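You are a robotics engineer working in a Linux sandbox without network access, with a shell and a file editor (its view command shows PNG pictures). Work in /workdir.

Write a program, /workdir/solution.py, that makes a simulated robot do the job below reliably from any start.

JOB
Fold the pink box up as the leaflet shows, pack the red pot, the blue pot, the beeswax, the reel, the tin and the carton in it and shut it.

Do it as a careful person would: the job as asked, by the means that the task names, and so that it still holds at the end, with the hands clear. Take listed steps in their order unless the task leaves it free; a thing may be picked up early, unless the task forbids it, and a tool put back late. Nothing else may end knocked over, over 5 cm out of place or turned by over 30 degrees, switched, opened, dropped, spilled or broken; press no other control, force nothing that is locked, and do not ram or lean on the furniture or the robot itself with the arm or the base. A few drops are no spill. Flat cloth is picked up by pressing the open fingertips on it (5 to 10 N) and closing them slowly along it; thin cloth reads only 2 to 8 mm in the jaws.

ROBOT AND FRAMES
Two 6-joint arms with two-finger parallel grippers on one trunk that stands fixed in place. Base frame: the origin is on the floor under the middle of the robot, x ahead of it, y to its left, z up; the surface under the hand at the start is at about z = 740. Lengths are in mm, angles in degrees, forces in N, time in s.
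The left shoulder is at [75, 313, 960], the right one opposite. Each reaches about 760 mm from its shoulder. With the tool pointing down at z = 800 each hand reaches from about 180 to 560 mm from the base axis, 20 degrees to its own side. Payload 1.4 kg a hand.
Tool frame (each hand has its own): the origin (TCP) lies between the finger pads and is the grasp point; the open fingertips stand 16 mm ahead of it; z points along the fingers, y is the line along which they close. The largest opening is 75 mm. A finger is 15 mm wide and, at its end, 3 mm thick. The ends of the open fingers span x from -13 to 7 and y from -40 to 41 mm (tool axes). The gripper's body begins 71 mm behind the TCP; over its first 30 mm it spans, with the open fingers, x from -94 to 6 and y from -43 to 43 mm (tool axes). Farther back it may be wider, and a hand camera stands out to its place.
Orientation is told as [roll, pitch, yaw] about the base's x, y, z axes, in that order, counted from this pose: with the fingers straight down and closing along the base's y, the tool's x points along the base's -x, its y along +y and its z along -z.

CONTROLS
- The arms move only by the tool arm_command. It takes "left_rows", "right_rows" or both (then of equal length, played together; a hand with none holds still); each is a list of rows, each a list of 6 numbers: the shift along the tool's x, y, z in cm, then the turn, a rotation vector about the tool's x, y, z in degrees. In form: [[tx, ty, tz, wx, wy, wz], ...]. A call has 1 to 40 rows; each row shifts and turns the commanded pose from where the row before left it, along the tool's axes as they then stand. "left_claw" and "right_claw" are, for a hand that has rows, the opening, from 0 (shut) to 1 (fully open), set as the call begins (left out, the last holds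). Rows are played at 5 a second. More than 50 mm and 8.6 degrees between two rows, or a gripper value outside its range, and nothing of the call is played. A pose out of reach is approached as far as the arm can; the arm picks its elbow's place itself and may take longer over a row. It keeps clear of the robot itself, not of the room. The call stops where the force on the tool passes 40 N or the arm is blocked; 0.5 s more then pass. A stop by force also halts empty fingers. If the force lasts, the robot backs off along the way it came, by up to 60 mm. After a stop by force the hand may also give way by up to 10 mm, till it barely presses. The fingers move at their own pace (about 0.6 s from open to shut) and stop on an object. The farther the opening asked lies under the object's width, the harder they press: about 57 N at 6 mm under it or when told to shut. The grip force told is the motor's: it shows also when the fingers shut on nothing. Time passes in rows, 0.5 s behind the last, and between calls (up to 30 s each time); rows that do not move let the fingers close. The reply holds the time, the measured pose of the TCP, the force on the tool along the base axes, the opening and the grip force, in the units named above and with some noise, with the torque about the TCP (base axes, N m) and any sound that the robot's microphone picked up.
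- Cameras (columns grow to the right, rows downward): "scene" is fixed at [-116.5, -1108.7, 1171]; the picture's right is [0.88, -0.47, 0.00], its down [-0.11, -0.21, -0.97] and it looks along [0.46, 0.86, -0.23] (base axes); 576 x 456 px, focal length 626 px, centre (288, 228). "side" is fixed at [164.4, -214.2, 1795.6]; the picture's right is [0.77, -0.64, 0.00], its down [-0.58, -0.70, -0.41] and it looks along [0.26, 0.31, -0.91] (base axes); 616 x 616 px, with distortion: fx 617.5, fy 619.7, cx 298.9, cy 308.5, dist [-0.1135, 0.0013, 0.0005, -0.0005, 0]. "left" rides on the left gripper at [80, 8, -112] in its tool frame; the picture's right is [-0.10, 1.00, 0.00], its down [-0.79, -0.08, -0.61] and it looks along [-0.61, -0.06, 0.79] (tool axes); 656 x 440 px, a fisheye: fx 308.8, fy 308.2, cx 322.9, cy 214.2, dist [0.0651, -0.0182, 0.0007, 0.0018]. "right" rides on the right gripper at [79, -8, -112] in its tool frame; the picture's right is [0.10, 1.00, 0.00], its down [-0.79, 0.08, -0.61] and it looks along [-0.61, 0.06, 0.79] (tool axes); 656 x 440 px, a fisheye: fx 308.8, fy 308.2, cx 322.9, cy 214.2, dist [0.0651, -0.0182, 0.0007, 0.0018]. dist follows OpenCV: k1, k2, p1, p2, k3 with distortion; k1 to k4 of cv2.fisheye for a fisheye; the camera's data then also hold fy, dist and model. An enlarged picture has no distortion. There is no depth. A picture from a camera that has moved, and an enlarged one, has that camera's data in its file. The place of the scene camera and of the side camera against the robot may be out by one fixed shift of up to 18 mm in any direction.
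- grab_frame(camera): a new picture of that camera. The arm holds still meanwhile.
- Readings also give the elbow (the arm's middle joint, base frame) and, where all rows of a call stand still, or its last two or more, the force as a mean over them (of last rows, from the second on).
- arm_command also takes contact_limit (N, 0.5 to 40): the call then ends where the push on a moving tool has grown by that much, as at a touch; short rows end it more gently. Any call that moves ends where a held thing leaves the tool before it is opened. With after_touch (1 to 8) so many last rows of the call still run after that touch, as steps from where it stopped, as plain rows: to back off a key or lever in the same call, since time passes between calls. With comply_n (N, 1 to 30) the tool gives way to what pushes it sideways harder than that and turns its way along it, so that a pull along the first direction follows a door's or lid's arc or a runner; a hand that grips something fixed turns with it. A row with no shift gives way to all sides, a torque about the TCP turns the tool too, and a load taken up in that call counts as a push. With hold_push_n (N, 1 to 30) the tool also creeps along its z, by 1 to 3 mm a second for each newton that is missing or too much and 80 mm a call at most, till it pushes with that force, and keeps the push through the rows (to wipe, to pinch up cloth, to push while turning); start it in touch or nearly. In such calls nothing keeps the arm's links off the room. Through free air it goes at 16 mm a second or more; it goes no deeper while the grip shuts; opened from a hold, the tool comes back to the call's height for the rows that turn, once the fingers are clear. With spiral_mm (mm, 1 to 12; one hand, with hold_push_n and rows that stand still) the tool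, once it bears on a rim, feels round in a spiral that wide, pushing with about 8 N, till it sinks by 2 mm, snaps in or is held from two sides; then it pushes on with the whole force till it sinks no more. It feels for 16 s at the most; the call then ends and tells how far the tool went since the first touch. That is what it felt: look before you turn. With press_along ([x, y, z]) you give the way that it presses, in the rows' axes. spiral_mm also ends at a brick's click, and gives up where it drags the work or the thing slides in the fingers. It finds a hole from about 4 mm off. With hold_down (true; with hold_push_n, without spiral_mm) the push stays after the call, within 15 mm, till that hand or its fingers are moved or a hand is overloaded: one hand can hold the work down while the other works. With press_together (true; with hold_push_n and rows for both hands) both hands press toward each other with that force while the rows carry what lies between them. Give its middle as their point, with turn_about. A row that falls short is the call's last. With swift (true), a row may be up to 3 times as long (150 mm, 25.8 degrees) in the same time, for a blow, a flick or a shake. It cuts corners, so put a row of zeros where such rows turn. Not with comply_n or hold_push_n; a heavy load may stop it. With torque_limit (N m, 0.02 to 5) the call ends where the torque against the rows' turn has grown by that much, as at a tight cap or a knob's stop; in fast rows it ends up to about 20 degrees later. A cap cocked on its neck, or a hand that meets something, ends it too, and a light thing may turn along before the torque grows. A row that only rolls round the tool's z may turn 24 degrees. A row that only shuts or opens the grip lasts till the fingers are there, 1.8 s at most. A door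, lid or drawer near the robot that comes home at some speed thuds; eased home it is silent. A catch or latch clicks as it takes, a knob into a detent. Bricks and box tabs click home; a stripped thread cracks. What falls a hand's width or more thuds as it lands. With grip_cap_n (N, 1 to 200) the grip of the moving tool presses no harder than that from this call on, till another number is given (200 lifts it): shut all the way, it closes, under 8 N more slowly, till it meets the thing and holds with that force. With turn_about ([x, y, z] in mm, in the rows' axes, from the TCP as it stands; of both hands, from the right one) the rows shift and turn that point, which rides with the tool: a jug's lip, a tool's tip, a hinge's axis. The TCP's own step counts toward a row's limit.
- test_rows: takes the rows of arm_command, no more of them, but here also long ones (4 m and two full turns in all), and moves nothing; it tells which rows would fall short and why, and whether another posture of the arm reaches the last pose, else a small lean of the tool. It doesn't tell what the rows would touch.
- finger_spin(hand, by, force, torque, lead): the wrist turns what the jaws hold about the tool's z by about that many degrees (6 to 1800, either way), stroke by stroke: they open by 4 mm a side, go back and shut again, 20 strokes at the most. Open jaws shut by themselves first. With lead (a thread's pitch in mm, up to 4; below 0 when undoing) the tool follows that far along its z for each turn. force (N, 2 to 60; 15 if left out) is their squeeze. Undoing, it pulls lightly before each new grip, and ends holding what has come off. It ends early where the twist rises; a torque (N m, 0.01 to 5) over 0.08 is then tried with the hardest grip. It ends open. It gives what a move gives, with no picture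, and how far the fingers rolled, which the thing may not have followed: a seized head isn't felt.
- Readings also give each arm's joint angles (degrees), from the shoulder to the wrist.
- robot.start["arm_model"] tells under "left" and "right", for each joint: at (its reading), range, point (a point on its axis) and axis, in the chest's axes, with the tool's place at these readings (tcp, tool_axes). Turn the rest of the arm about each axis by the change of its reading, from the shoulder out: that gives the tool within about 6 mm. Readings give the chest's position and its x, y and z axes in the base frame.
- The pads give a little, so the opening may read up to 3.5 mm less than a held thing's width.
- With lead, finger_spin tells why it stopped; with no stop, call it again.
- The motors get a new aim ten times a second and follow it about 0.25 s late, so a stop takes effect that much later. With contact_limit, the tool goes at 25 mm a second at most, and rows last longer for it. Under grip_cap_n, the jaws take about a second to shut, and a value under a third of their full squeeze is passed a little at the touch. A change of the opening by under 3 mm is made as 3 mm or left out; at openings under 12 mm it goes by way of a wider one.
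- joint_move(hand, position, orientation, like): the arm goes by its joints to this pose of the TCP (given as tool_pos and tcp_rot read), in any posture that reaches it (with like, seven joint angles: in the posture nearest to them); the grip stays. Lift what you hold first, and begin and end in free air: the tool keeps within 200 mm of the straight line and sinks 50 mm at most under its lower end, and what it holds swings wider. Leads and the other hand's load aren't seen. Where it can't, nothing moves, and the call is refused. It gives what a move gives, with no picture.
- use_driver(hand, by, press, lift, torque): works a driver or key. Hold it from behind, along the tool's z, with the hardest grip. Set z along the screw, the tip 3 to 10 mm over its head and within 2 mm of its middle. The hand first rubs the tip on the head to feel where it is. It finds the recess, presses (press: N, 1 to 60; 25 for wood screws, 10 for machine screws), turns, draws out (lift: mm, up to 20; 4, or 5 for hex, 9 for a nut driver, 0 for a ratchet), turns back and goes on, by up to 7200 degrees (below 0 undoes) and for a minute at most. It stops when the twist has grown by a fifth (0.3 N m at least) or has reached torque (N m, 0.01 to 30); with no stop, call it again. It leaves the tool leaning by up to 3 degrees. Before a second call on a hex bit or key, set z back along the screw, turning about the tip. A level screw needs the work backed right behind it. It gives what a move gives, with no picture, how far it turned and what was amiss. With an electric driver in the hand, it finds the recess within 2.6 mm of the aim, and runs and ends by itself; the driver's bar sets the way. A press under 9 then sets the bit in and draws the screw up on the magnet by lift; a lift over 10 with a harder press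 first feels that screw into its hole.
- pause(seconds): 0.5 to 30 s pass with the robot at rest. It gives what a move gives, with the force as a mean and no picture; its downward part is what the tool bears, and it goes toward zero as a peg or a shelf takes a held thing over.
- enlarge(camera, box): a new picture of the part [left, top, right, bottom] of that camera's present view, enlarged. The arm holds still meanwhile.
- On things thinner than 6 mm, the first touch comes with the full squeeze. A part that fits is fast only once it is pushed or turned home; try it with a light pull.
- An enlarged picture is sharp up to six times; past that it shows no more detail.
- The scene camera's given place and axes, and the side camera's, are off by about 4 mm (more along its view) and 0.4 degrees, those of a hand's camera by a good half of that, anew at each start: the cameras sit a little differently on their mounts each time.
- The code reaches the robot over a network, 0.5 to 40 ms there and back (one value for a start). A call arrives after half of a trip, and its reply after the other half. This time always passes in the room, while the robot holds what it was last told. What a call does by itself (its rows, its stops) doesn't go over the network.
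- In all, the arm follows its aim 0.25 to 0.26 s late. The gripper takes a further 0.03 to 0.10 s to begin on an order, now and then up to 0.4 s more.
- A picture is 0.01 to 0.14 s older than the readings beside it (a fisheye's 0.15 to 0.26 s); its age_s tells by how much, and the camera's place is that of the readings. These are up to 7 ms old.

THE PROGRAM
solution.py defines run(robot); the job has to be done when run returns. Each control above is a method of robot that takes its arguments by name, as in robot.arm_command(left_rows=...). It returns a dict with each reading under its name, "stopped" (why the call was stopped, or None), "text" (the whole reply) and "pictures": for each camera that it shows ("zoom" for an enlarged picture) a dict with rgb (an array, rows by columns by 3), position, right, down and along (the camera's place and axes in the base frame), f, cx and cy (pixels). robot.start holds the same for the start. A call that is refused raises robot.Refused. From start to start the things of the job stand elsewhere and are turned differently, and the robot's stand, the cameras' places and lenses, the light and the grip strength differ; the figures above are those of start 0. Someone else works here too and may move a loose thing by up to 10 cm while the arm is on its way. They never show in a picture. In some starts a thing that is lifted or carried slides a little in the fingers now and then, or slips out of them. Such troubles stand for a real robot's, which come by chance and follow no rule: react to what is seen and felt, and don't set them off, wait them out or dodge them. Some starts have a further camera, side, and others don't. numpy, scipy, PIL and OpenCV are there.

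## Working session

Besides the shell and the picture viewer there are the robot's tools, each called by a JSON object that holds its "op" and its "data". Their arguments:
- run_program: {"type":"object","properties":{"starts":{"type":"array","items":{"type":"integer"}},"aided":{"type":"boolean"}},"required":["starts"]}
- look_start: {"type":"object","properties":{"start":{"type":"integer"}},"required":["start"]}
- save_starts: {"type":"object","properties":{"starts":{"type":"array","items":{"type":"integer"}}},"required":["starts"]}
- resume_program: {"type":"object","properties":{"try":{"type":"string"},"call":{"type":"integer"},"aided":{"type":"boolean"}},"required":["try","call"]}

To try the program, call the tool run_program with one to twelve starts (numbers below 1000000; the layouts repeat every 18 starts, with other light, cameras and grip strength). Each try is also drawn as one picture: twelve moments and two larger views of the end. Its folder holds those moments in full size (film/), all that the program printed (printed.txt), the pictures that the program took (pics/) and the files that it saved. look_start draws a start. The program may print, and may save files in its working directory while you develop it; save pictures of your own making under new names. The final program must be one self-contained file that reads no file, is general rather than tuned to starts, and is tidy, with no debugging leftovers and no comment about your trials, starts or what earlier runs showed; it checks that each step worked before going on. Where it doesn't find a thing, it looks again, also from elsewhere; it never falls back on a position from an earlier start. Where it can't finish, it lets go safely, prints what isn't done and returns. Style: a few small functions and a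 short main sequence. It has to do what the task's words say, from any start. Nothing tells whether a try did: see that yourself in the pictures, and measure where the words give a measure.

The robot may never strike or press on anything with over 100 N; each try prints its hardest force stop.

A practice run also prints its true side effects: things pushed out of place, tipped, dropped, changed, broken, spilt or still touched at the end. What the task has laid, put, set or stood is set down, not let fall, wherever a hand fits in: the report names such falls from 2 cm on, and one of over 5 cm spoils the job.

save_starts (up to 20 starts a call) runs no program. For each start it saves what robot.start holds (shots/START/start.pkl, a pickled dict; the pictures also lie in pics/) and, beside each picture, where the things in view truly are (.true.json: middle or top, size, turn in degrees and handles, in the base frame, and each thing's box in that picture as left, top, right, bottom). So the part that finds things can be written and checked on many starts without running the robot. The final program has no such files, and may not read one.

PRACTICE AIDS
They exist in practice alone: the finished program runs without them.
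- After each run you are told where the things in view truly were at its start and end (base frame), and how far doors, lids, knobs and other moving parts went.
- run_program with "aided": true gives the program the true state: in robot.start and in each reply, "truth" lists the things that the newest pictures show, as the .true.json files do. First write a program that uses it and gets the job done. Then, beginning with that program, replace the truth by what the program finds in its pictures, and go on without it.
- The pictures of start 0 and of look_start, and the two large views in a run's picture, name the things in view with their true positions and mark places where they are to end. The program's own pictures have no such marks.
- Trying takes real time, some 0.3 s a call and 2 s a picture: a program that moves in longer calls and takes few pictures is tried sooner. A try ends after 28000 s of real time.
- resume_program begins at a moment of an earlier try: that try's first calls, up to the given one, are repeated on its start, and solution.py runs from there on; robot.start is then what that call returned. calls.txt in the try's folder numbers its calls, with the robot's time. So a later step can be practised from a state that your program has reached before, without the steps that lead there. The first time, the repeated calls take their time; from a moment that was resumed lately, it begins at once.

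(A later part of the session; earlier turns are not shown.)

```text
truly, at the start (base frame, mm): pink box middle [385.0, -34.0, 741.0], turned -15.0 degrees; red pot middle [639.0, 81.0, 751.0], turned -147.0 degrees; pink box inside top [386.0, -32.0, 743.0], turned -15.0 degrees; blue pot middle [632.0, -15.0, 751.0], turned 95.0 degrees; beeswax middle [605.0, -109.0, 749.0], turned 114.0 degrees; reel middle [597.0, 172.0, 750.0], turned -11.0 degrees; tin middle [530.0, -170.0, 749.0], turned 162.0 degrees; carton middle [640.0, -225.0, 750.0], turned 173.0 degrees; pink box left back ear middle [316.0, 94.0, 741.0], turned to 0.0 degrees (shut 90.0, open 0.0); pink box left side middle [288.0, -8.0, 741.0], turned to -0.0 degrees (shut 90.0, open 0.0); pink box left lid wing middle [352.0, 192.0, 741.0], turned to 0.0 degrees (shut 90.0, open 0.0); teal peg bar middle [436.0, -578.0, 753.0], turned -87.0 degrees; pink box back wall middle [413.0, 68.0, 741.0], turned to -0.0 degrees (shut 90.0, open 0.0); pink box lid middle [439.0, 165.0, 741.0], turned to 0.0 degrees (shut 90.0, open 0.0); pink box left front ear middle [260.0, -111.0, 741.0], turned to -0.0 degrees (shut 90.0, open 0.0); pink peg bar middle [486.0, -582.0, 753.0], turned 88.0 degrees
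truly, at the end (base frame, mm): pink box middle [381.0, -40.0, 741.0], turned 0.0 degrees; red pot middle [411.0, 12.0, 754.0], turned -143.0 degrees; pink box inside top [381.0, -38.0, 743.0], turned 0.0 degrees; blue pot middle [351.0, 12.0, 754.0], turned 156.0 degrees; beeswax middle [348.0, -27.0, 752.0], turned -175.0 degrees; reel middle [405.0, -30.0, 753.0], turned -49.0 degrees; tin middle [417.0, -73.0, 752.0], turned -123.0 degrees; carton middle [355.0, -67.0, 753.0], turned 178.0 degrees; pink box lid middle [381.0, -33.0, 786.0], turned to 94.8 degrees (shut 90.0, open 0.0); pink box left lid wing middle [310.0, -35.0, 768.0], turned to 93.6 degrees (shut 90.0, open 0.0); pink box left side middle [304.0, -40.0, 766.0], turned to 89.6 degrees (shut 90.0, open 0.0); pink box wall top middle [381.0, -119.0, 790.0], turned to 87.8 degrees (shut 90.0, open 0.0); pink box left back ear middle [331.0, 38.0, 766.0], turned to 89.9 degrees (shut 90.0, open 0.0); pink box left front ear middle [333.0, -118.0, 766.0], turned to 89.6 degrees (shut 90.0, open 0.0); pink box inner wall middle [381.0, -115.0, 766.0], turned to 91.3 degrees (shut 90.0, open 0.0); pink box back wall middle [381.0, 42.0, 766.0], turned to 87.6 degrees (shut 90.0, open 0.0)
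truly, parts that move: pink box left back ear turns from 90 (shut) to 0 (open) degrees: 0 at the start, -76.8 to 172.1 on the way, 89.9 at the end; pink box left side turns from 90 (shut) to 0 (open) degrees: -0 at the start, -0 to 160.8 on the way, 89.6 at the end; pink box left lid wing turns from 90 (shut) to 0 (open) degrees: 0 at the start, 0 to 172 on the way, 93.6 at the end; pink box back wall turns from 90 (shut) to 0 (open) degrees: -0 at the start, -0.4 to 90.6 on the way, 87.6 at the end; pink box lid turns from 90 (shut) to 0 (open) degrees: 0 at the start, -0.7 to 94.8 on the way, 94.8 at the end; pink box left front ear turns from 90 (shut) to 0 (open) degrees: -0 at the start, -76.9 to 172.1 on the way, 89.6 at the end; pink box front wall turns from 90 (shut) to 0 (open) degrees: -0 at the start, -0.2 to 90.6 on the way, 89.4 at the end; pink box wall top turns from 90 (shut) to 0 (open) degrees: -0 at the start, -0.1 to 97.4 on the way, 87.8 at the end
The box is folded, packed and shut.

start 182: the program ran to its end; ended at 1373 s after 729 calls; force stops 1, the hardest at 40 N; side effects: none; picture: runs/141_start182/film.png
truly, at the start (base frame, mm): pink box middle [446.0, -51.0, 741.0], turned -13.0 degrees; red pot middle [702.0, 137.0, 751.0], turned 158.0 degrees; pink box inside top [446.0, -49.0, 743.0], turned -13.0 degrees; blue pot middle [625.0, -87.0, 751.0], turned 131.0 degrees; beeswax middle [581.0, -231.0, 749.0], turned 137.0 degrees; reel middle [727.0, -65.0, 750.0], turned 64.0 degrees; tin middle [650.0, -266.0, 749.0], turned -176.0 degrees; carton middle [575.0, -318.0, 750.0], turned 4.0 degrees; pink box left back ear middle [372.0, 74.0, 741.0], turned to 0.0 degrees (shut 90.0, open 0.0);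 pink box left side middle [348.0, -28.0, 741.0], turned to -0.0 degrees (shut 90.0, open 0.0); pink box left lid wing middle [405.0, 174.0, 741.0], turned to 0.0 degrees (shut 90.0, open 0.0); pink box left front ear middle [323.0, -133.0, 741.0], turned to -0.0 degrees (shut 90.0, open 0.0); pink box back wall middle [470.0, 52.0, 741.0], turned to -0.0 degrees (shut 90.0, open 0.0); pink box lid middle [493.0, 150.0, 741.0], turned to 0.0 degrees (shut 90.0, open 0.0); pink box front wall middle [422.0, -154.0, 741.0], turned to -0.0 degrees (shut 90.0, open 0.0); pink box wall top middle [416.0, -181.0, 741.0], turned to -0.0 degrees (shut 90.0, open 0.0)
truly, at the end (base frame, mm): pink box middle [393.0, -36.0, 741.0], turned 3.0 degrees; red pot middle [423.0, 16.0, 754.0], turned 158.0 degrees; pink box inside top [392.0, -34.0, 743.0], turned 3.0 degrees; blue pot middle [361.0, 13.0, 754.0], turned -157.0 degrees; beeswax middle [363.0, -28.0, 752.0], turned -138.0 degrees; reel middle [416.0, -25.0, 753.0], turned 174.0 degrees; tin middle [431.0, -64.0, 752.0], turned -70.0 degrees; carton middle [368.0, -64.0, 753.0], turned 4.0 degrees; pink box lid middle [392.0, -29.0, 786.0], turned to 94.8 degrees (shut 90.0, open 0.0); pink box left lid wing middle [321.0, -35.0, 768.0], turned to 93.2 degrees (shut 90.0, open 0.0); pink box left side middle [316.0, -40.0, 766.0], turned to 89.6 degrees (shut 90.0, open 0.0); pink box wall top middle [397.0, -114.0, 790.0], turned to 86.5 degrees (shut 90.0, open 0.0); pink box left back ear middle [339.0, 40.0, 766.0], turned to 90.0 degrees (shut 90.0, open 0.0); pink box left front ear middle [349.0, -117.0, 766.0], turned to 89.6 degrees (shut 90.0, open 0.0); pink box back wall middle [388.0, 47.0, 766.0],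 turned to 87.6 degrees (shut 90.0, open 0.0); pink box inner wall middle [397.0, -110.0, 766.0], turned to 92.6 degrees (shut 90.0, open 0.0)
truly, parts that move: pink box left back ear turns from 90 (shut) to 0 (open) degrees: 0 at the start, -74.9 to 172.1 on the way, 90 at the end; pink box left side turns from 90 (shut) to 0 (open) degrees: -0 at the start, -0 to 160.3 on the way, 89.6 at the end; pink box left lid wing turns from 90 (shut) to 0 (open) degrees: 0 at the start, 0 to 172 on the way, 93.2 at the end; pink box left front ear turns from 90 (shut) to 0 (open) degrees: -0 at the start, -74.9 to 172.1 on the way, 89.6 at the end; pink box back wall turns from 90 (shut) to 0 (open) degrees: -0 at the start, -0.3 to 90.6 on the way, 87.6 at the end; pink box lid turns from 90 (shut) to 0 (open) degrees: 0 at the start, -0.7 to 94.8 on the way, 94.8 at the end; pink box front wall turns from 90 (shut) to 0 (open) degrees: -0 at the start, -0.3 to 90.7 on the way, 89.4 at the end; pink box wall top turns from 90 (shut) to 0 (open) degrees: -0 at the start, -0.7 to 97.3 on the way, 86.5 at the end
The box is folded, packed and shut.

start 183: the program ran to its end; ended at 1373 s after 716 calls; force stops 0; side effects: none; picture: runs/141_start183/film.png
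truly, at the start (base frame, mm): pink box middle [401.0, 26.0, 741.0], turned 29.0 degrees; red pot middle [600.0, 359.0, 751.0], turned -87.0 degrees; pink box inside top [400.0, 27.0, 743.0], turned 29.0 degrees; blue pot middle [676.0, 117.0, 751.0], turned 113.0 degrees; beeswax middle [611.0, -129.0, 749.0], turned -129.0 degrees; reel middle [589.0, 82.0, 750.0], turned 80.0 degrees; tin middle [605.0, 295.0, 749.0], turned 70.0 degrees; carton middle [639.0, -10.0, 750.0], turned -139.0 degrees; pink box left side middle [312.0, -23.0, 741.0], turned to -0.0 degrees (shut 90.0, open 0.0); pink box left front ear middle [364.0, -117.0, 741.0], turned to -0.0 degrees (shut 90.0, open 0.0); pink box front wall middle [451.0, -67.0, 741.0], turned to -0.0 degrees (shut 90.0, open 0.0); pink box wall top middle [465.0, -91.0, 741.0], turned to -0.0 degrees (shut 90.0, open 0.0); pink box left back ear middle [262.0, 69.0, 741.0], turned to 0.0 degrees (shut 90.0, open 0.0); pink box inner wall middle [478.0, -115.0, 741.0], turned to 0.0 degrees (shut 90.0, open 0.0); pink box back wall middle [350.0, 118.0, 741.0], turned to -0.0 degrees (shut 90.0, open 0.0); purple t-shirt middle [447.0, 719.0, 765.0], its own corners (two of the hem, then the upper outer ends) [[380.0, 717.0, 742.0], [446.0, 694.0, 767.0], [424.0, 799.0, 741.0], [426.0, 641.0, 741.0]], the middle of its top edge [517.0, 791.0, 741.0], 20% lying open
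truly, at the end (base frame, mm): pink box middle [404.0, -41.0, 741.0], turned 3.0 degrees; red pot middle [435.0, 12.0, 754.0], turned -79.0 degrees; pink box inside top [404.0, -39.0, 743.0], turned 3.0 degrees; blue pot middle [375.0, 7.0, 754.0], turned 123.0 degrees; beeswax middle [374.0, -34.0, 752.0], turned -54.0 degrees; reel middle [429.0, -33.0, 753.0], turned -175.0 degrees; tin middle [445.0, -71.0, 752.0], turned -10.0 degrees; carton middle [386.0, -72.0, 753.0], turned 2.0 degrees; pink box lid middle [404.0, -34.0, 786.0], turned to 94.8 degrees (shut 90.0, open 0.0); pink box left lid wing middle [333.0, -40.0, 768.0], turned to 93.7 degrees (shut 90.0, open 0.0); pink box left side middle [328.0, -45.0, 766.0], turned to 89.9 degrees (shut 90.0, open 0.0); pink box wall top middle [408.0, -119.0, 790.0], turned to 87.8 degrees (shut 90.0, open 0.0); pink box left back ear middle [351.0, 35.0, 766.0], turned to 89.9 degrees (shut 90.0, open 0.0); pink box left front ear middle [361.0, -122.0, 766.0], turned to 89.6 degrees (shut 90.0, open 0.0); pink box back wall middle [400.0, 41.0, 766.0], turned to 87.6 degrees (shut 90.0, open 0.0); pink box inner wall middle [408.0, -116.0, 766.0], turned to 91.3 degrees (shut 90.0, open 0.0)
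truly, parts that move: pink box left side turns from 90 (shut) to 0 (open) degrees: -0 at the start, -0 to 161 on the way, 89.9 at the end; pink box left front ear turns from 90 (shut) to 0 (open) degrees: -0 at the start, -77.7 to 172.1 on the way, 89.6 at the end; pink box front wall turns from 90 (shut) to 0 (open) degrees: -0 at the start, -0.3 to 90.7 on the way, 89.4 at the end; pink box wall top turns from 90 (shut) to 0 (open) degrees: -0 at the start, -0.4 to 97.7 on the way, 87.8 at the end; pink box left back ear turns from 90 (shut) to 0 (open) degrees: 0 at the start, -77.6 to 172.1 on the way, 89.9 at the end; pink box inner wall turns from 90 (shut) to 0 (open) degrees: 0 at the start, 0 to 107.2 on the way, 91.3 at the end; pink box back wall turns from 90 (shut) to 0 (open) degrees: -0 at the start, -0.4 to 90.6 on the way, 87.6 at the end; pink box lid turns from 90 (shut) to 0 (open) degrees: -0 at the start, -0.7 to 94.8 on the way, 94.8 at the end
The box is folded, packed and shut.
```

```bash
cd /workdir && cmp solution.py final_D.py && echo same && ls runs | tail -15 && cat lastopen.py && ls runs/141_start178 && tail -30 runs/141_start178/printed.txt
```

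```text
same
140_start169
140_start170
140_start171
141_start172
141_start173
141_start174
141_start175
141_start176
141_start177
141_start178
141_start179
141_start180
141_start181
141_start182
141_start183
import sys,glob,re
from PIL import Image, ImageDraw
runs=sorted(glob.glob(f'runs/{sys.argv[1]}_*'),key=lambda r:int(r.split('start')[1]))
k=int(sys.argv[2]); w=410
ims=[]
for r in runs:
    fs=sorted([f for f in glob.glob(r+'/pics/*.png') if re.search('left|right',f)],key=lambda f:int(f.split('/')[-1].split('_')[0]))
    i=Image.open(fs[k]).convert('RGB'); i=i.resize((w,int(i.height*w/i.width))); ImageDraw.Draw(i).text((4,4),r[5:]+' '+fs[k].split('/')[-1],fill=(255,255,0)); ims.append(i)
c=4;h=ims[0].height
W=Image.new('RGB',(w*c,h*((len(ims)+c-1)//c)))
for j,i in enumerate(ims): W.paste(i,(w*(j%c),h*(j//c)))
W.save('pics/m1.png')
calls.txt
film
film.png
pics
printed.txt
solution.py
Stopped: the box does not look as it should. Not done: shutting the lid.
```

```bash
cd /workdir && python3 lastopen.py 141 -3 && ls runs/141_start178/pics | tail -12 && tail -20 runs/141_start178/calls.txt
```

```text
795_left.json
795_left.png
799_left.json
799_left.png
811_left.json
811_left.png
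859_left.json
859_left.png
866_left.json
866_left.png
869_left.json
869_left.png
795 1487.9 s arm_command
796 1490.5 s arm_command
797 1491.5 s pause
798 1491.5 s grab_frame
799 1493.3 s arm_command
800 1494.7 s arm_command
801 1499.3 s arm_command
802 1501.7 s arm_command
803 1503.6 s arm_command
804 1504.6 s pause
805 1504.7 s grab_frame
806 1506.2 s arm_command
807 1507.2 s pause
808 1507.2 s grab_frame
809 1508.9 s arm_command
810 1510.1 s arm_command
811 1513.5 s arm_command
812 1514.8 s arm_command
813 1515.8 s arm_command
814 1516.5 s arm_command
```

View /workdir/pics/m1.png

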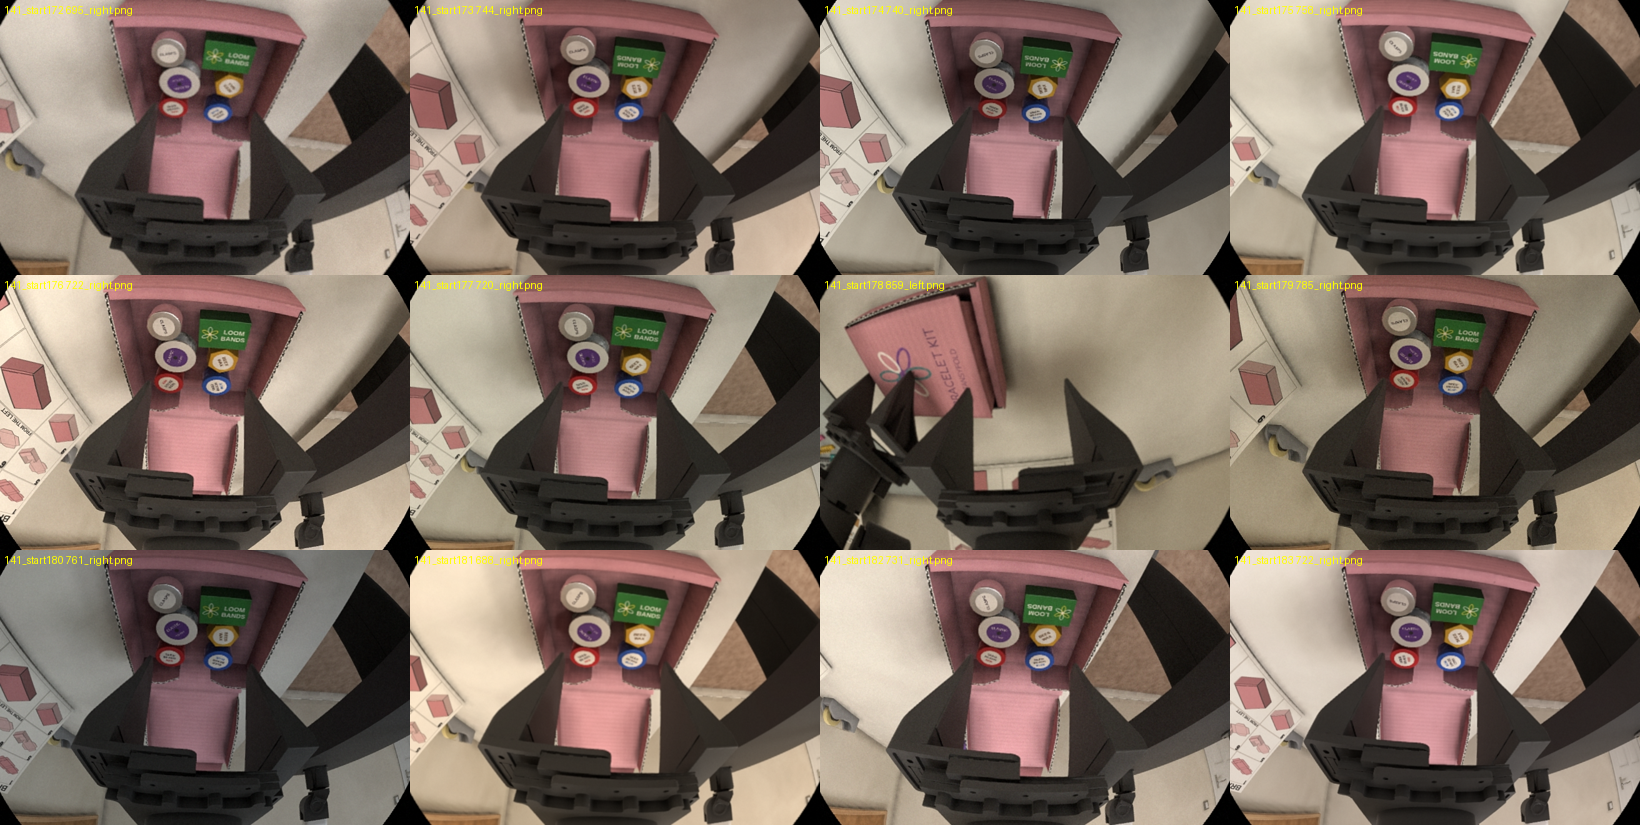

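View /workdir/runs/141_start178/film.png

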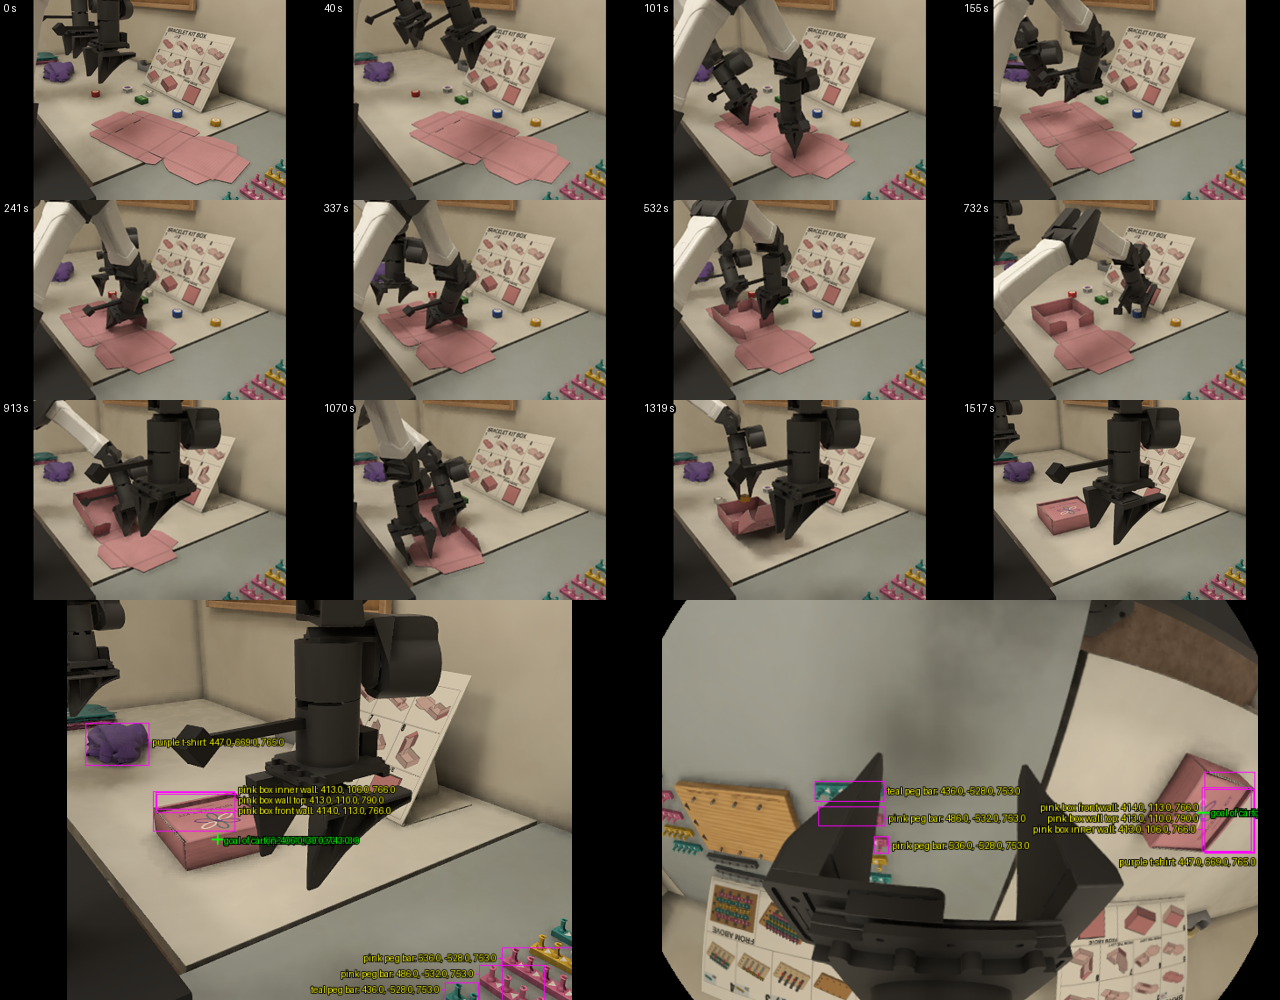

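```bash
cd /workdir && python3 -c "
from PIL import Image
fs=['811','859','866','869']
W=Image.new('RGB',(656*2,440*2))
for j,f in enumerate(fs): W.paste(Image.open(f'runs/141_start178/pics/{f}_left.png').convert('RGB'),(656*(j%2),440*(j//2)))
W.save('pics/m1.png')" && cat dev/g_lid.py
```

```text
# The back wall and the lid

def grip_front(bot):
    """Hold the box by its front wall."""
    h = bot.front
    at = lambda z, f=0: finger(bot, np.array([0, -78.5, z]), V, UP, near(bot), 0, -f * UP)
    reach(bot, h, at(100), 28)
    move(bot, h, [at(60), at(27)], step=15)
    move(bot, h, at(27), 0, hold=3)
    move(bot, h, at(27, 6))
    bot.held = h, at(27, 6)[1]
    report(bot, 'gripped', bot.box, [h])


def free_front(bot):
    h = bot.front
    at = lambda z: finger(bot, np.array([0, -78.5, z]), V, UP, near(bot))
    bot.held = None
    move(bot, h, at(27), 28, hold=2)
    move(bot, h, [at(62), finger(bot, np.array([0, -140, 70]), V, turned(UP, -V, 20), near(bot))], step=20)


def steer(bot, goals, more, tries=3):
    """Go to waypoints against loads that are only roughly known; `more` gathers the push that makes up the lag."""
    for _ in range(tries):
        bot.go(step=8, **{h: (T, push + more[h]) for h, (T, push) in goals.items()})
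        late = [bot.arms[h] for h, (T, _) in goals.items() if gap(bot.arms[h].now, T)[0] > 1.8]
        for arm in late:
            push = more[arm.name] + 0.7 * np.linalg.solve(arm.give(arm.aim), arm.aim - arm.q)
            more[arm.name] = push * min(1, 30 / gap(arm.command(arm.aim, 0, push), arm.chain(arm.aim)[0])[0])
        if not late:
            break
    report(bot, f'  steer {_}', bot.box, list(goals))


def on_lid(back, lid, s, off=0.0):
    """The point s along the lid and off its outside, at these angles of the back wall and the lid."""
    return apply(panel_poses({'back': back, 'lid': lid})['lid'], [0, 129.5 + s, -off])


def behind_lid(bot, tip, slope, f=0.0):
    """A waypoint for the shut fingers that push the lid up from below, the lid standing at slope."""
    side = turned(V, near(bot), np.clip(95 - slope, 0, 20))
    return finger(bot, tip, side, turned(UP, side, np.clip(150 - slope, 0, 62)), near(bot), 0, f * turned(UP, -V, slope))


def lid_path(bot, slope=0):
    """Waypoints that push the lid up from the slope it has."""
    steps = ((24, 14, 140), (36, 21, 130), (48, 27, 125), (60, 32, 115), (70, 36, 100), (82, 34, 75))
    return [behind_lid(bot, on_lid(b, l, s), b + l, b / 40) for b, l, s in steps if b + l > slope]


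def push_lid(bot):
    """Push the lid up from behind, and the back wall with it. To get under a low lid, the tray is tipped forward."""
    h, back, lid, grip = bot.back, bot.angles['back'], bot.angles['lid'], bot.arms[bot.front].goal
    low, longer = on_lid(back, lid, 153)[2] < 60, 30 * (bot.angles['flap'] < 30)
    tipped = [about(apply(bot.box, -83 * V), a * bot.box[:3, 0]) @ grip for a in (0, 8, 16, 24)]
    if low:
        move(bot, bot.front, tipped, hold=1)
        report(bot, 'tipped', bot.box)
        back, lid = 20, 0
    reach(bot, h, behind_lid(bot, np.array([0, 335 + longer, 110]), 0), 0)
    move(bot, h, [behind_lid(bot, on_lid(back, lid, s, 18), back + lid) for s in (195 + longer, 125)], step=12)
    if low:
        report(bot, 'under', bot.box)
        move(bot, bot.front, tipped[::-1] + [(grip, bot.held[1])])
        report(bot, 'set down', bot.box)
    move(bot, h, lid_path(bot, back + lid), step=12, hold=1)
    report(bot, 'upright', bot.box)


def raise_back(bot):
    """While one hand holds the front wall, the other folds the back wall up, till it keeps the lid off the table."""
    for _ in range(4):
        park(bot, bot.back)
        look(bot, bot.front, 0, ['back lid'], near(bot), 230)
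        look(bot, bot.front, -20, [])
        if bot.angles['back'] > 25:
            bot.hands = [bot.front]
            return
        grip_front(bot)
        push_lid(bot)
        down = [T for T, _ in lid_path(bot)[-2:0:-1]]
        move(bot, bot.back, down + [behind_lid(bot, np.array([0, 320, 110]), 40)], step=15)
        park(bot, bot.back)
        free_front(bot)
    raise Failed('the back wall does not stand')


def lay_on_lid(bot):
    """Press the lid down and hold it, so that the table backs it; the tray tips up meanwhile."""
    back, lid = bot.angles['back'], bot.angles['lid']
    arc = [on_lid(back, lid, 12, -70)] + [on_lid(back * t, lid * t, 12, -off) for t, off in ((1, 12), (1, 3), (0.7, 3), (0.45, 3))]
    hold(bot, bot.front, 142, arc=arc)
    bot.angles.update(back=0.0, lid=0.0)


def set_upright(bot):
    """Lift the lid by its flap till the box stands on its tray again."""
    def at(back, lift=0):
        T = panel_poses({'back': back, 'lid': back / 12, 'flap': bot.angles['flap']})['flap']
        return finger(bot, apply(T, [0, 300 + lift, CARD / 2]), T[:3, 2], turned(T[:3, 1], near(bot), 14), near(bot))[0]

    h = bot.back
    reach(bot, h, at(0, 50), 26)
    move(bot, h, at(0), step=15)
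    move(bot, h, at(0), 0, hold=3)
    report(bot, 'flap held', bot.box, [h])
    let_go(bot, bot.front)
    report(bot, 'let go', bot.box, [h])
    move(bot, h, [at(back) for back in range(4, 37, 4)], step=15, hold=1)
    report(bot, 'lifted', bot.box, [h])
    move(bot, h, at(36), 26, hold=2)
    move(bot, h, at(36, 55), step=20)
    report(bot, 'freed', bot.box, [h])
    bot.angles.update(back=36.0, lid=3.0)


def fold_lid_edges(bot):
    """Fold the lid's wings and its flap."""
    h = bot.back
    check = lambda: look(bot, h, 265, ['wing+', 'wing-'])
    lay_on_lid(bot)
    check()
    for s in -near(bot)[0] * np.array([1, -1]):
        c = Crease(named('wing', s), h, (72.2 * s, 235), s * U, 40, V, 44, (0, 12) if s == near(bot)[0] else (5, 0))
        crease(bot, c, check, 88, 163, 12, 18)
    c = Crease('flap', h, (14 * near(bot)[0], 283), V, 39.6, near(bot), 38)
    crease(bot, c, lambda: look(bot, h, 300, ['flap'], near(bot)), 48, 112, 0)
    checkpoint(bot, 'flap')
    set_upright(bot)
    raise_back(bot)


def astride(bot, slope, back, press=2.5, stop=0.0, off=0.0):
    """A waypoint with one finger on the lid and the other behind the back wall."""
    heel = apply(panel_poses({'back': back})['back'], [0, 81.5 + 39, 0])
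    toe = min((on_lid(back, slope - back, s) for s in range(55, 90)), key=lambda p: abs(np.linalg.norm(p - heel) - 76))
    line = unit(toe - heel)
    up = np.cross(line, U)
    return finger(bot, heel + off * up, line, up, near(bot), -37.5, press * turned(UP, -V, slope) - stop * V)


def ahead(bot, v, z, force=(0, 0, 0), lean=42):
    """A waypoint for the shut fingers that lean in from the front."""
    return finger(bot, np.array([0, v, z]), V, turned(UP, -V, lean), near(bot), 0, force)


def lag(bot, h, way):
    """How far the hand stands behind this waypoint, along the box."""
    return (apply(bot.arms[h].now, TIP * UP) - apply(way[0], TIP * UP)) @ bot.box[:3, 1]


def clamp(bot, steps):
    """Clamp the box between the two hands; gives the back hand's shift against the model."""
    front = lambda f: ahead(bot, -85.2, 30, f * V)
    move(bot, bot.front, [ahead(bot, -140, 35), front(0.7)], 0, step=15)
    for slope, back, f, off in steps:
        way = astride(bot, slope, back, 2.4, f, off)
        bot.go(step=8, hold=1, **{bot.back: way, bot.front: front(f + 0.7)}, **claw(bot.back, 75))
        report(bot, 'clamp', bot.box)
    bot.box = bot.box @ pose(lag(bot, bot.front, front(0)) * V)
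    return pose(lag(bot, bot.back, astride(bot, slope, back)) * bot.box[:3, 1])


def tuck_flap(bot, shift, deeper):
    """Lead the flap down behind the front wall while the other hand lowers the lid; False if the lid sticks."""
    h, guide, box, more = bot.back, bot.front, bot.box, dict.fromkeys(HANDS, NO_PUSH)

    def backing(slope, press=2.6, stop=0.0):
        T, push = astride(bot, slope, 90, press, stop)
        return shift @ box @ inv(bot.box) @ T, push

    steer(bot, {h: backing(154), guide: ahead(bot, -91, 30)}, more)
    move(bot, guide, [ahead(bot, -135, 35), ahead(bot, -125, 97, lean=-3)], step=15)
    easy = bot.arms[h].force[2]
    for slope, v, z, lean, f in ((154, -106, 97, -3, 0), (155, -94, 94, -3, 1), (155, -85, 91, 0, 2), (155, -77, 87, 10, 3), (156, -70, 81, 22, 3.5),
                                 (159, -69, 74, 32, 3.5), (163, -69, 66, 40, 3), (167, -71, 58, 42, 3), (170, -73, 55, 42, 2.5), (173, -82, 60, 42, 0)):
        tip = ahead(bot, v + deeper * (v > -75), z + 1.5 * deeper, f * V, lean)
        steer(bot, {h: backing(slope, 2.6 + 0.3 * f * (slope < 158), 0.9 * f), guide: tip}, more)
        bot.box = box @ pose(lag(bot, h, backing(slope)) * V)
        stuck = bot.arms[h].now[2, 3] > backing(slope)[0][2, 3] + 7 or bot.arms[h].force[2] > easy + 6
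        if stuck:
            move(bot, h, backing(152), step=8)
            break
    move(bot, guide, [ahead(bot, -130, 85), ahead(bot, -150, 115)], step=15)
    report(bot, 'left', bot.box)
    return not stuck


def flap_juts(bot):
    """How far the flap shows beyond the line of the front wall's foot, which is taken from the wall's bare end."""
    h = bot.front
    reach(bot, h, finger(bot, np.array([0, -112, 110]), V, turned(UP, near(bot), 8), near(bot)), 75, hold=2)
    pic = bot.picture(h)
    keep(bot, 'flap', h, pic)
    X, rgb = overhead(pic, pose(TABLE * UP) @ inv(bot.box) @ bot.arms[h].eye(), (0, -85), 95, 0.5)
    u, card = X[:, 0, 0] * near(bot)[0], cv2.morphologyEx(np.uint8(pink(rgb)), cv2.MORPH_OPEN, np.ones((3, 3)))[:, 90:]
    edge, end = card.argmax(1) * 0.5, u[card[:, :130].any(1)].max()
    middle = np.abs(u - end + 80) < 35
    line = np.polyval(np.polyfit(u[middle], edge[middle], 1), u)
    print('   juts', keep.n, np.median((edge - line)[np.abs(u - end + 9) < 5]))
    return np.median((edge - line)[np.abs(u - end + 9) < 5])


def shut_lid(bot):
    """Bring the lid over, tuck its flap in, press it home and see that it stays."""
    h = bot.back
    grip_front(bot)
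    push_lid(bot)
    free_front(bot)
    steps = ((135, 70, 0, 10), (135, 70, 0, 0), (142, 82, 1.5, 0), (148, 90, 3, 0), (154, 90, 3, 0))
    for deeper in (0, 2, 4, -1, 3):
        if tuck_flap(bot, clamp(bot, steps), deeper) and flap_juts(bot) < 3.5:
            break
        move(bot, h, astride(bot, 154, 86), step=8)
        steps = steps[-1:]
    else:
        raise Failed('the flap does not go in')
    for press, stop in ((7, 1), (11, 2)):
        move(bot, h, astride(bot, 181, 89, press, stop), hold=1)
        report(bot, f'push {press}', bot.box, [h])
    move(bot, h, [pose(bot.box[:3, :3] @ d) @ bot.arms[h].now for d in (3 * V + 4 * UP, 40 * V + 50 * UP, 150 * V + 90 * UP)], step=15)
    report(bot, 'off', bot.box, [h])
    park(bot, h)
    bot.angles.update(back=88, lid=93, flap=87)
    look(bot, bot.front, 0, ['lid'], near(bot), 230)
    if bot.angles['lid'] < 72:
        raise Failed('the lid does not stay shut')
```

View /workdir/pics/m1.png

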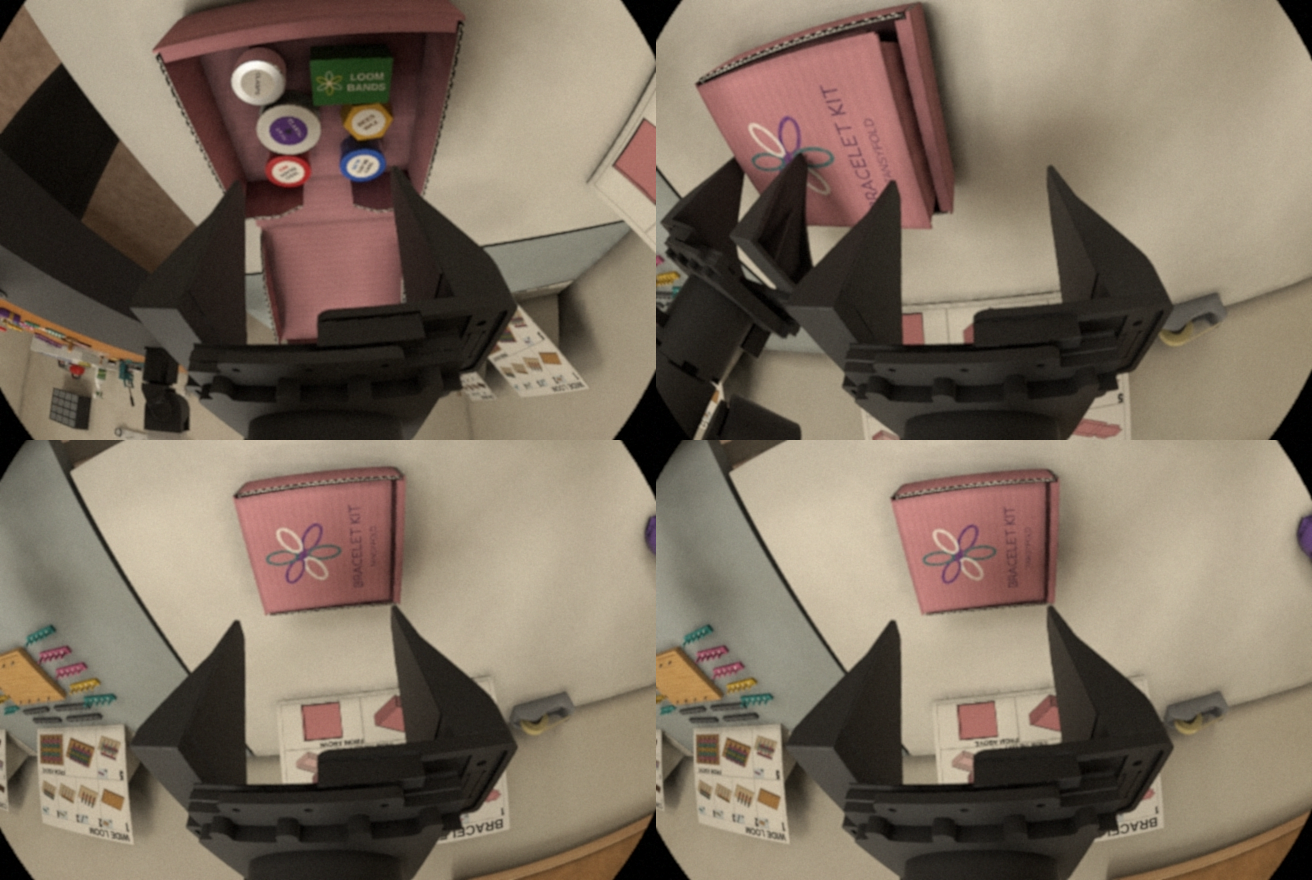

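```bash
cd /workdir && cat dev/off.py && grep -n "def look" -A48 dev/f_sk.py && cat dev/c5_fit.py
```

```text
import pickle, json, sys, glob, builtins, os
os.chdir('/tmp')
exec(open('/tmp/devsol.py').read())
print = builtins.print
def start(n): return pickle.load(open(f'/workdir/shots/{n}/start.pkl','rb'))
def things(n):
    out={}
    for f in glob.glob(f'/workdir/shots/{n}/pics/*.true.json'):
        d=json.load(open(f))
        for t in (d if isinstance(d,list) else d.get('things',d)): out.setdefault(t['name'],t)
    return out
def kept(run,tag=''):
    return [dict(pickle.load(open(f,'rb')),file=f) for f in sorted(glob.glob(f'/workdir/runs/{run}/k[0-9]*{tag}.pkl'))]
def offbot(s):
    class R: start=s
    return Bot(R)
def hand_points(w=0):
    P=[]
    for s in (1,-1):
        for x,t,z in ((5.5,1.7,16),(-5.5,1.7,16),(6,5,0),(-15,5,0),(6,6.5,-10),(-26,6.5,-10),(6,15,-34),(-48,15,-34),(6,24,-52),(-94,10,-55)):
            P.append((x,s*(w/2+t),z))
        P+=[(x,s*43,z) for x in (8,-94,-45) for z in (-71,-88)]
    P+=[(-44+29*np.cos(a),29*np.sin(a),z) for a in np.arange(8)*np.pi/4 for z in (-110,-150,-195)]
    P+=[(88+a,b,-118+c) for a in (-16,16) for b in (-22,22) for c in (-16,16)]
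    return np.array(P,float)
def body(arm,q,w=0):
    """points with radii"""
    T,p,x=arm.chain(q)
    H=apply(T,hand_points(w))
    S=[(p[2]+t*(p[3]-p[2]),32) for t in np.linspace(0,1,7)]+[(p[4],35),(p[3],38)]
    return np.vstack([np.c_[H,np.zeros(len(H))],[[*a,r] for a,r in S]])
def plate_gap(S):
    d=np.c_[S[:,0]-170, np.abs(S[:,1])-425, np.maximum(S[:,2]-885,0*S[:,2]-1e3)]
    out=np.linalg.norm(np.maximum(d,0),axis=1)+np.minimum(d.max(1),0)
    return (out-S[:,3]).min()
def load(run,name):
    n, start, arms, state, things = pickle.load(open(f'/workdir/runs/{run}/ck_{name}.pkl', 'rb'))
    bot = offbot(start); bot.__dict__.update(state); bot.goods=goods(); bot.last={}
    for g,t in zip(bot.goods,things): g.spot,g.yaw=t['spot'],t['yaw']
    for h in HANDS: bot.arms[h].__dict__.update({k:v for k,v in arms[h].items() if k!='lo'})
    return bot
87:def look(bot, h, v, groups, side=None, height=95):
88-    """Look at the box from over the place v along it, and note its pose and the angles of the creases named."""
89-    lean, side = (18, own(bot, h)) if side is None else (8, side)
90-    names = [n for group in groups for n in group.split()]
91-    for z in (height, height / 2 + 122):
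92-        reach(bot, h, finger(bot, np.array([0, v, z]) + (lean < 10) * 0.4 * (z - 95) * side, np.cross(UP, side), turned(UP, side, lean), side), 75, hold=2)
93-        view, eye = View(bot.picture(h)), bot.arms[h].eye()
94-        keep(bot, 'look', h, view.pic, names=names, groups=groups, hulls=[g.hull(5) for g in bot.goods])
95-        for hull in [g.hull(5) for g in bot.goods] + ([apply(bot.box, TRAY)] if v > 200 else []):
96-            view.hide(apply(inv(eye), hull))
97-        C, angles, wrong = rough_fit(view, inv(bot.box) @ eye, bot.angles, [group.split() for group in groups])
98-        if wrong < 0.08 + 0.06 * (angles['lid'] > 45):
99-            C, bot.angles = fine_fit(view, C, angles, names)
100-            B = eye @ inv(C)
101-            bot.box = flat_pose(*B[:2, 3], bearing(B[:, 0]))
102-            told(bot, names, wrong)
103-            return view.pic, eye
104-        print('   look failed', keep.n, round(wrong, 3))
105-    raise Failed('the box does not look as it should')
106-
107-
108-def drag(bot, goal):
109-    """Slide the blank under two fingertips, which go further than it has to because they creep on it."""
110-    start, ways, far = bot.box, {}, {}
111-    end = pose(blend(start, goal, 1.2)[:3, 3], blend(start, goal, 1.35)[:3, :3])
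112-    for h, v in ((bot.front, -20), (bot.back, 225)):
113-        spot = np.array([0, v, CARD]) + near(bot) * np.clip(apply(blend(start, goal, 0.4), [0, v, 0])[0] - 345, -40, 40)
114-        home = max(((bot.arms[h].points[0] - apply(B, spot)) * [1, 1, 0] for B in (start, end)), key=np.linalg.norm)
115-        up, side = turned(UP, unit(home), np.clip(np.linalg.norm(home) / 4 - 105, 0, 35)), heading(115 * bot.arms[h].side)
116-        ways[h] = [tool_at(apply(blend(start, end, t), spot), np.cross(up, side), up, side) for t in np.linspace(0, 1, 4 + int(gap(start, end)[0] / 30))]
117-        far[h] = gap(ways[h][0], ways[h][-1])[0]
118-    press = {h: (4 + 6 * far[h] / max(far.values())) * UP for h in HANDS}
119-    bot.swing(**{h: pose(60 * UP) @ way[0] for h, way in ways.items()}, left_claw=0, right_claw=0)
120-    bot.go(**{h: [pose(10 * UP) @ way[0], way[0], (way[0], -press[h])] for h, way in ways.items()}, step=12)
121-    pull = {h: 0.25 * press[h][2] * unit(way[1][:3, 3] - way[0][:3, 3]) for h, way in ways.items()}
122-    for i in [*range(1, len(ways[h]))] + [-1] * 6:
123-        bot.go(**{h: (way[i], pull[h] - press[h]) for h, way in ways.items()}, step=12)
124-        report(bot, f'drag {rnd(pull["left"]*10)} {rnd(pull["right"]*10)}', goal)
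125-        lag = {h: (apply(way[i], TIP * UP) - apply(bot.arms[h].now, TIP * UP)) * [1, 1, 0] for h, way in ways.items()}
126-        if i < 0 and max(map(np.linalg.norm, lag.values())) < 4:
127-            break
128-        pull = {h: pull[h] + 0.13 * lag[h] for h in HANDS}
129-        pull = {h: f * min(1, press[h][2] / np.linalg.norm(f)) for h, f in pull.items()}
130-    bot.go(**{h: [(way[-1], -press[h]), way[-1], pose(80 * UP) @ way[-1]] for h, way in ways.items()})
131-    bot.box = goal
132-
133-
134-# Folding
135-


# The angles that each crease can have.
SPANS = {'side': (-2, 110), 'fear': (-70, 130), 'bear': (-70, 130), 'wing': (-2, 125), 'flap': (-2, 110),
         'front': (-2, 100), 'roll': (-2, 185), 'back': (-2, 95), 'lid': (-10, 100)}


def rings(spacing=14):
    """The panels' outlines in short steps: each one's ends, outward normal, whether it is a crease, and panel."""
    out = []
    for i, (_, _, _, corners, creased) in enumerate(PANELS.values()):
        P = np.c_[corners, np.zeros(len(corners))]
        sign = np.sign(cv2.contourArea(np.float32(corners), True))
        for j, (a, b) in enumerate(zip(P, np.roll(P, -1, 0))):
            steps = np.linspace(a, b, 2 + int(np.linalg.norm(b - a) / spacing))
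            out += [(p, q, sign * np.cross(unit(b - a), UP), j in creased, i) for p, q in zip(steps, steps[1:])]
    return map(np.array, zip(*out))


RING_A, RING_B, RING_N, RING_CREASE, RING_PANEL = rings()
MIDDLES = np.array([RING_A[RING_PANEL == i].mean(0) for i in range(len(NAMES))])


def render(pic, C, angles):
    """Where the camera at C, in the box's frame, would see pink; the card's cut edges aren't pink."""
    T, image = stack(angles), np.zeros(pic['rgb'].shape[:2], np.uint8)
    middles = place(T, MIDDLES, np.arange(len(T)))
    eyes = np.einsum('nji,nj->ni', T[:, :3, :3], C[:3, 3] - T[:, :3, 3])
    corners = np.stack([place(inv(C) @ T, P, RING_PANEL) for P in (RING_A, RING_A + CARD * UP, RING_B + CARD * UP, RING_B)], 1)
    quads = np.int32(8 * np.clip(project(pic, corners) - 0.5, -3000, 3000))
    facing = ((eyes[RING_PANEL] - RING_A) * RING_N).sum(1) > 0
    for i in np.lexsort((-np.linalg.norm(middles - C[:3, 3], axis=1), middles[:, 2] > 6)):
        mine = RING_PANEL == i
        cv2.fillPoly(image, [quads[mine, int(eyes[i, 2] > CARD / 2)]], 1, shift=3)
        for value in (1, 0):
            cv2.fillPoly(image, list(quads[mine & facing & (RING_CREASE == value)]), value, shift=3)
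    return image


def rough_fit(view, C, angles, groups):
    """The camera's pose and the grouped angles that account best for the picture's pink, and the share left wrong."""
    signs = np.float32(pink(view.pic['rgb'].astype(np.float32)) * 2 - 1)
    evidence = cv2.GaussianBlur(signs * (1 - view.dark), (0, 0), 1.2)
    score = lambda state: float(np.vdot(evidence, render(view.pic, *state)))
    slide = lambda state, x: (pose([x[0], x[1], 0], rotv([0, 0, x[2]])) @ state[0], state[1])
    state = C, dict(angles)
    for steps in ((8, 4), (16, 4, 2, 1), (2, 1)):
        for group in groups:
            state = scan(score, state, group, steps[-1] == 4)
        for step in steps:
            for _ in range(12):
                best = max([state] + [slide(state, s * x) for x in np.diag([step, step, step / 2]) for s in (1, -1)], key=score)
                if best is state:
                    break
                state = best
    drawn = evidence[render(view.pic, *state) > 0]
    return (*state, (np.sum(drawn < -0.5) + 500) / (np.sum(drawn > 0.5) + 500))


def scan(score, state, group, wide):
    """The best angles for one or two creases that hang together."""
    spans = [SPANS[n.strip('+-')] for n in group]
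    bent = lambda values: (state[0], {**state[1], **dict(zip(group, values))})
    if wide and len(group) > 1:
        state = max([state, *map(bent, product(*(np.arange(*span, step) for span, step in zip(spans, (5, 12)))))], key=score)
    for name, span in zip(group, spans):
        state = max([state] + [(state[0], {**state[1], name: a}) for a in np.arange(*span, 3.0)], key=score)
    return state


def fine_fit(view, C, angles, names):
    """Refine the camera's pose and the named angles on the card's edges."""
    def state(x):
        bent = {**angles, **{n: angles[n] + a for n, a in zip(names, x[7:])}}
        return pose(x[:3], rotv([0, 0, x[5]])) @ C @ nudge([0, 0, 0, *x[3:5], x[6]]), bent

    x, doubt = np.zeros(7 + len(names)), np.array([3, 3, 0.4, 0.08, 0.08, 2, 0.08] + [4] * len(names))
    for reach in (8, 5, 3, 3):
        m = view.match(*state(x), reach)
        misfit = lambda x: np.r_[view.misfit(state(x)[0], stack(state(x)[1]), m), x / doubt * 0.5]
        x = least_squares(misfit, x, loss='cauchy', f_scale=max(0.7, reach / 5), max_nfev=8).x
    return state(x)
```

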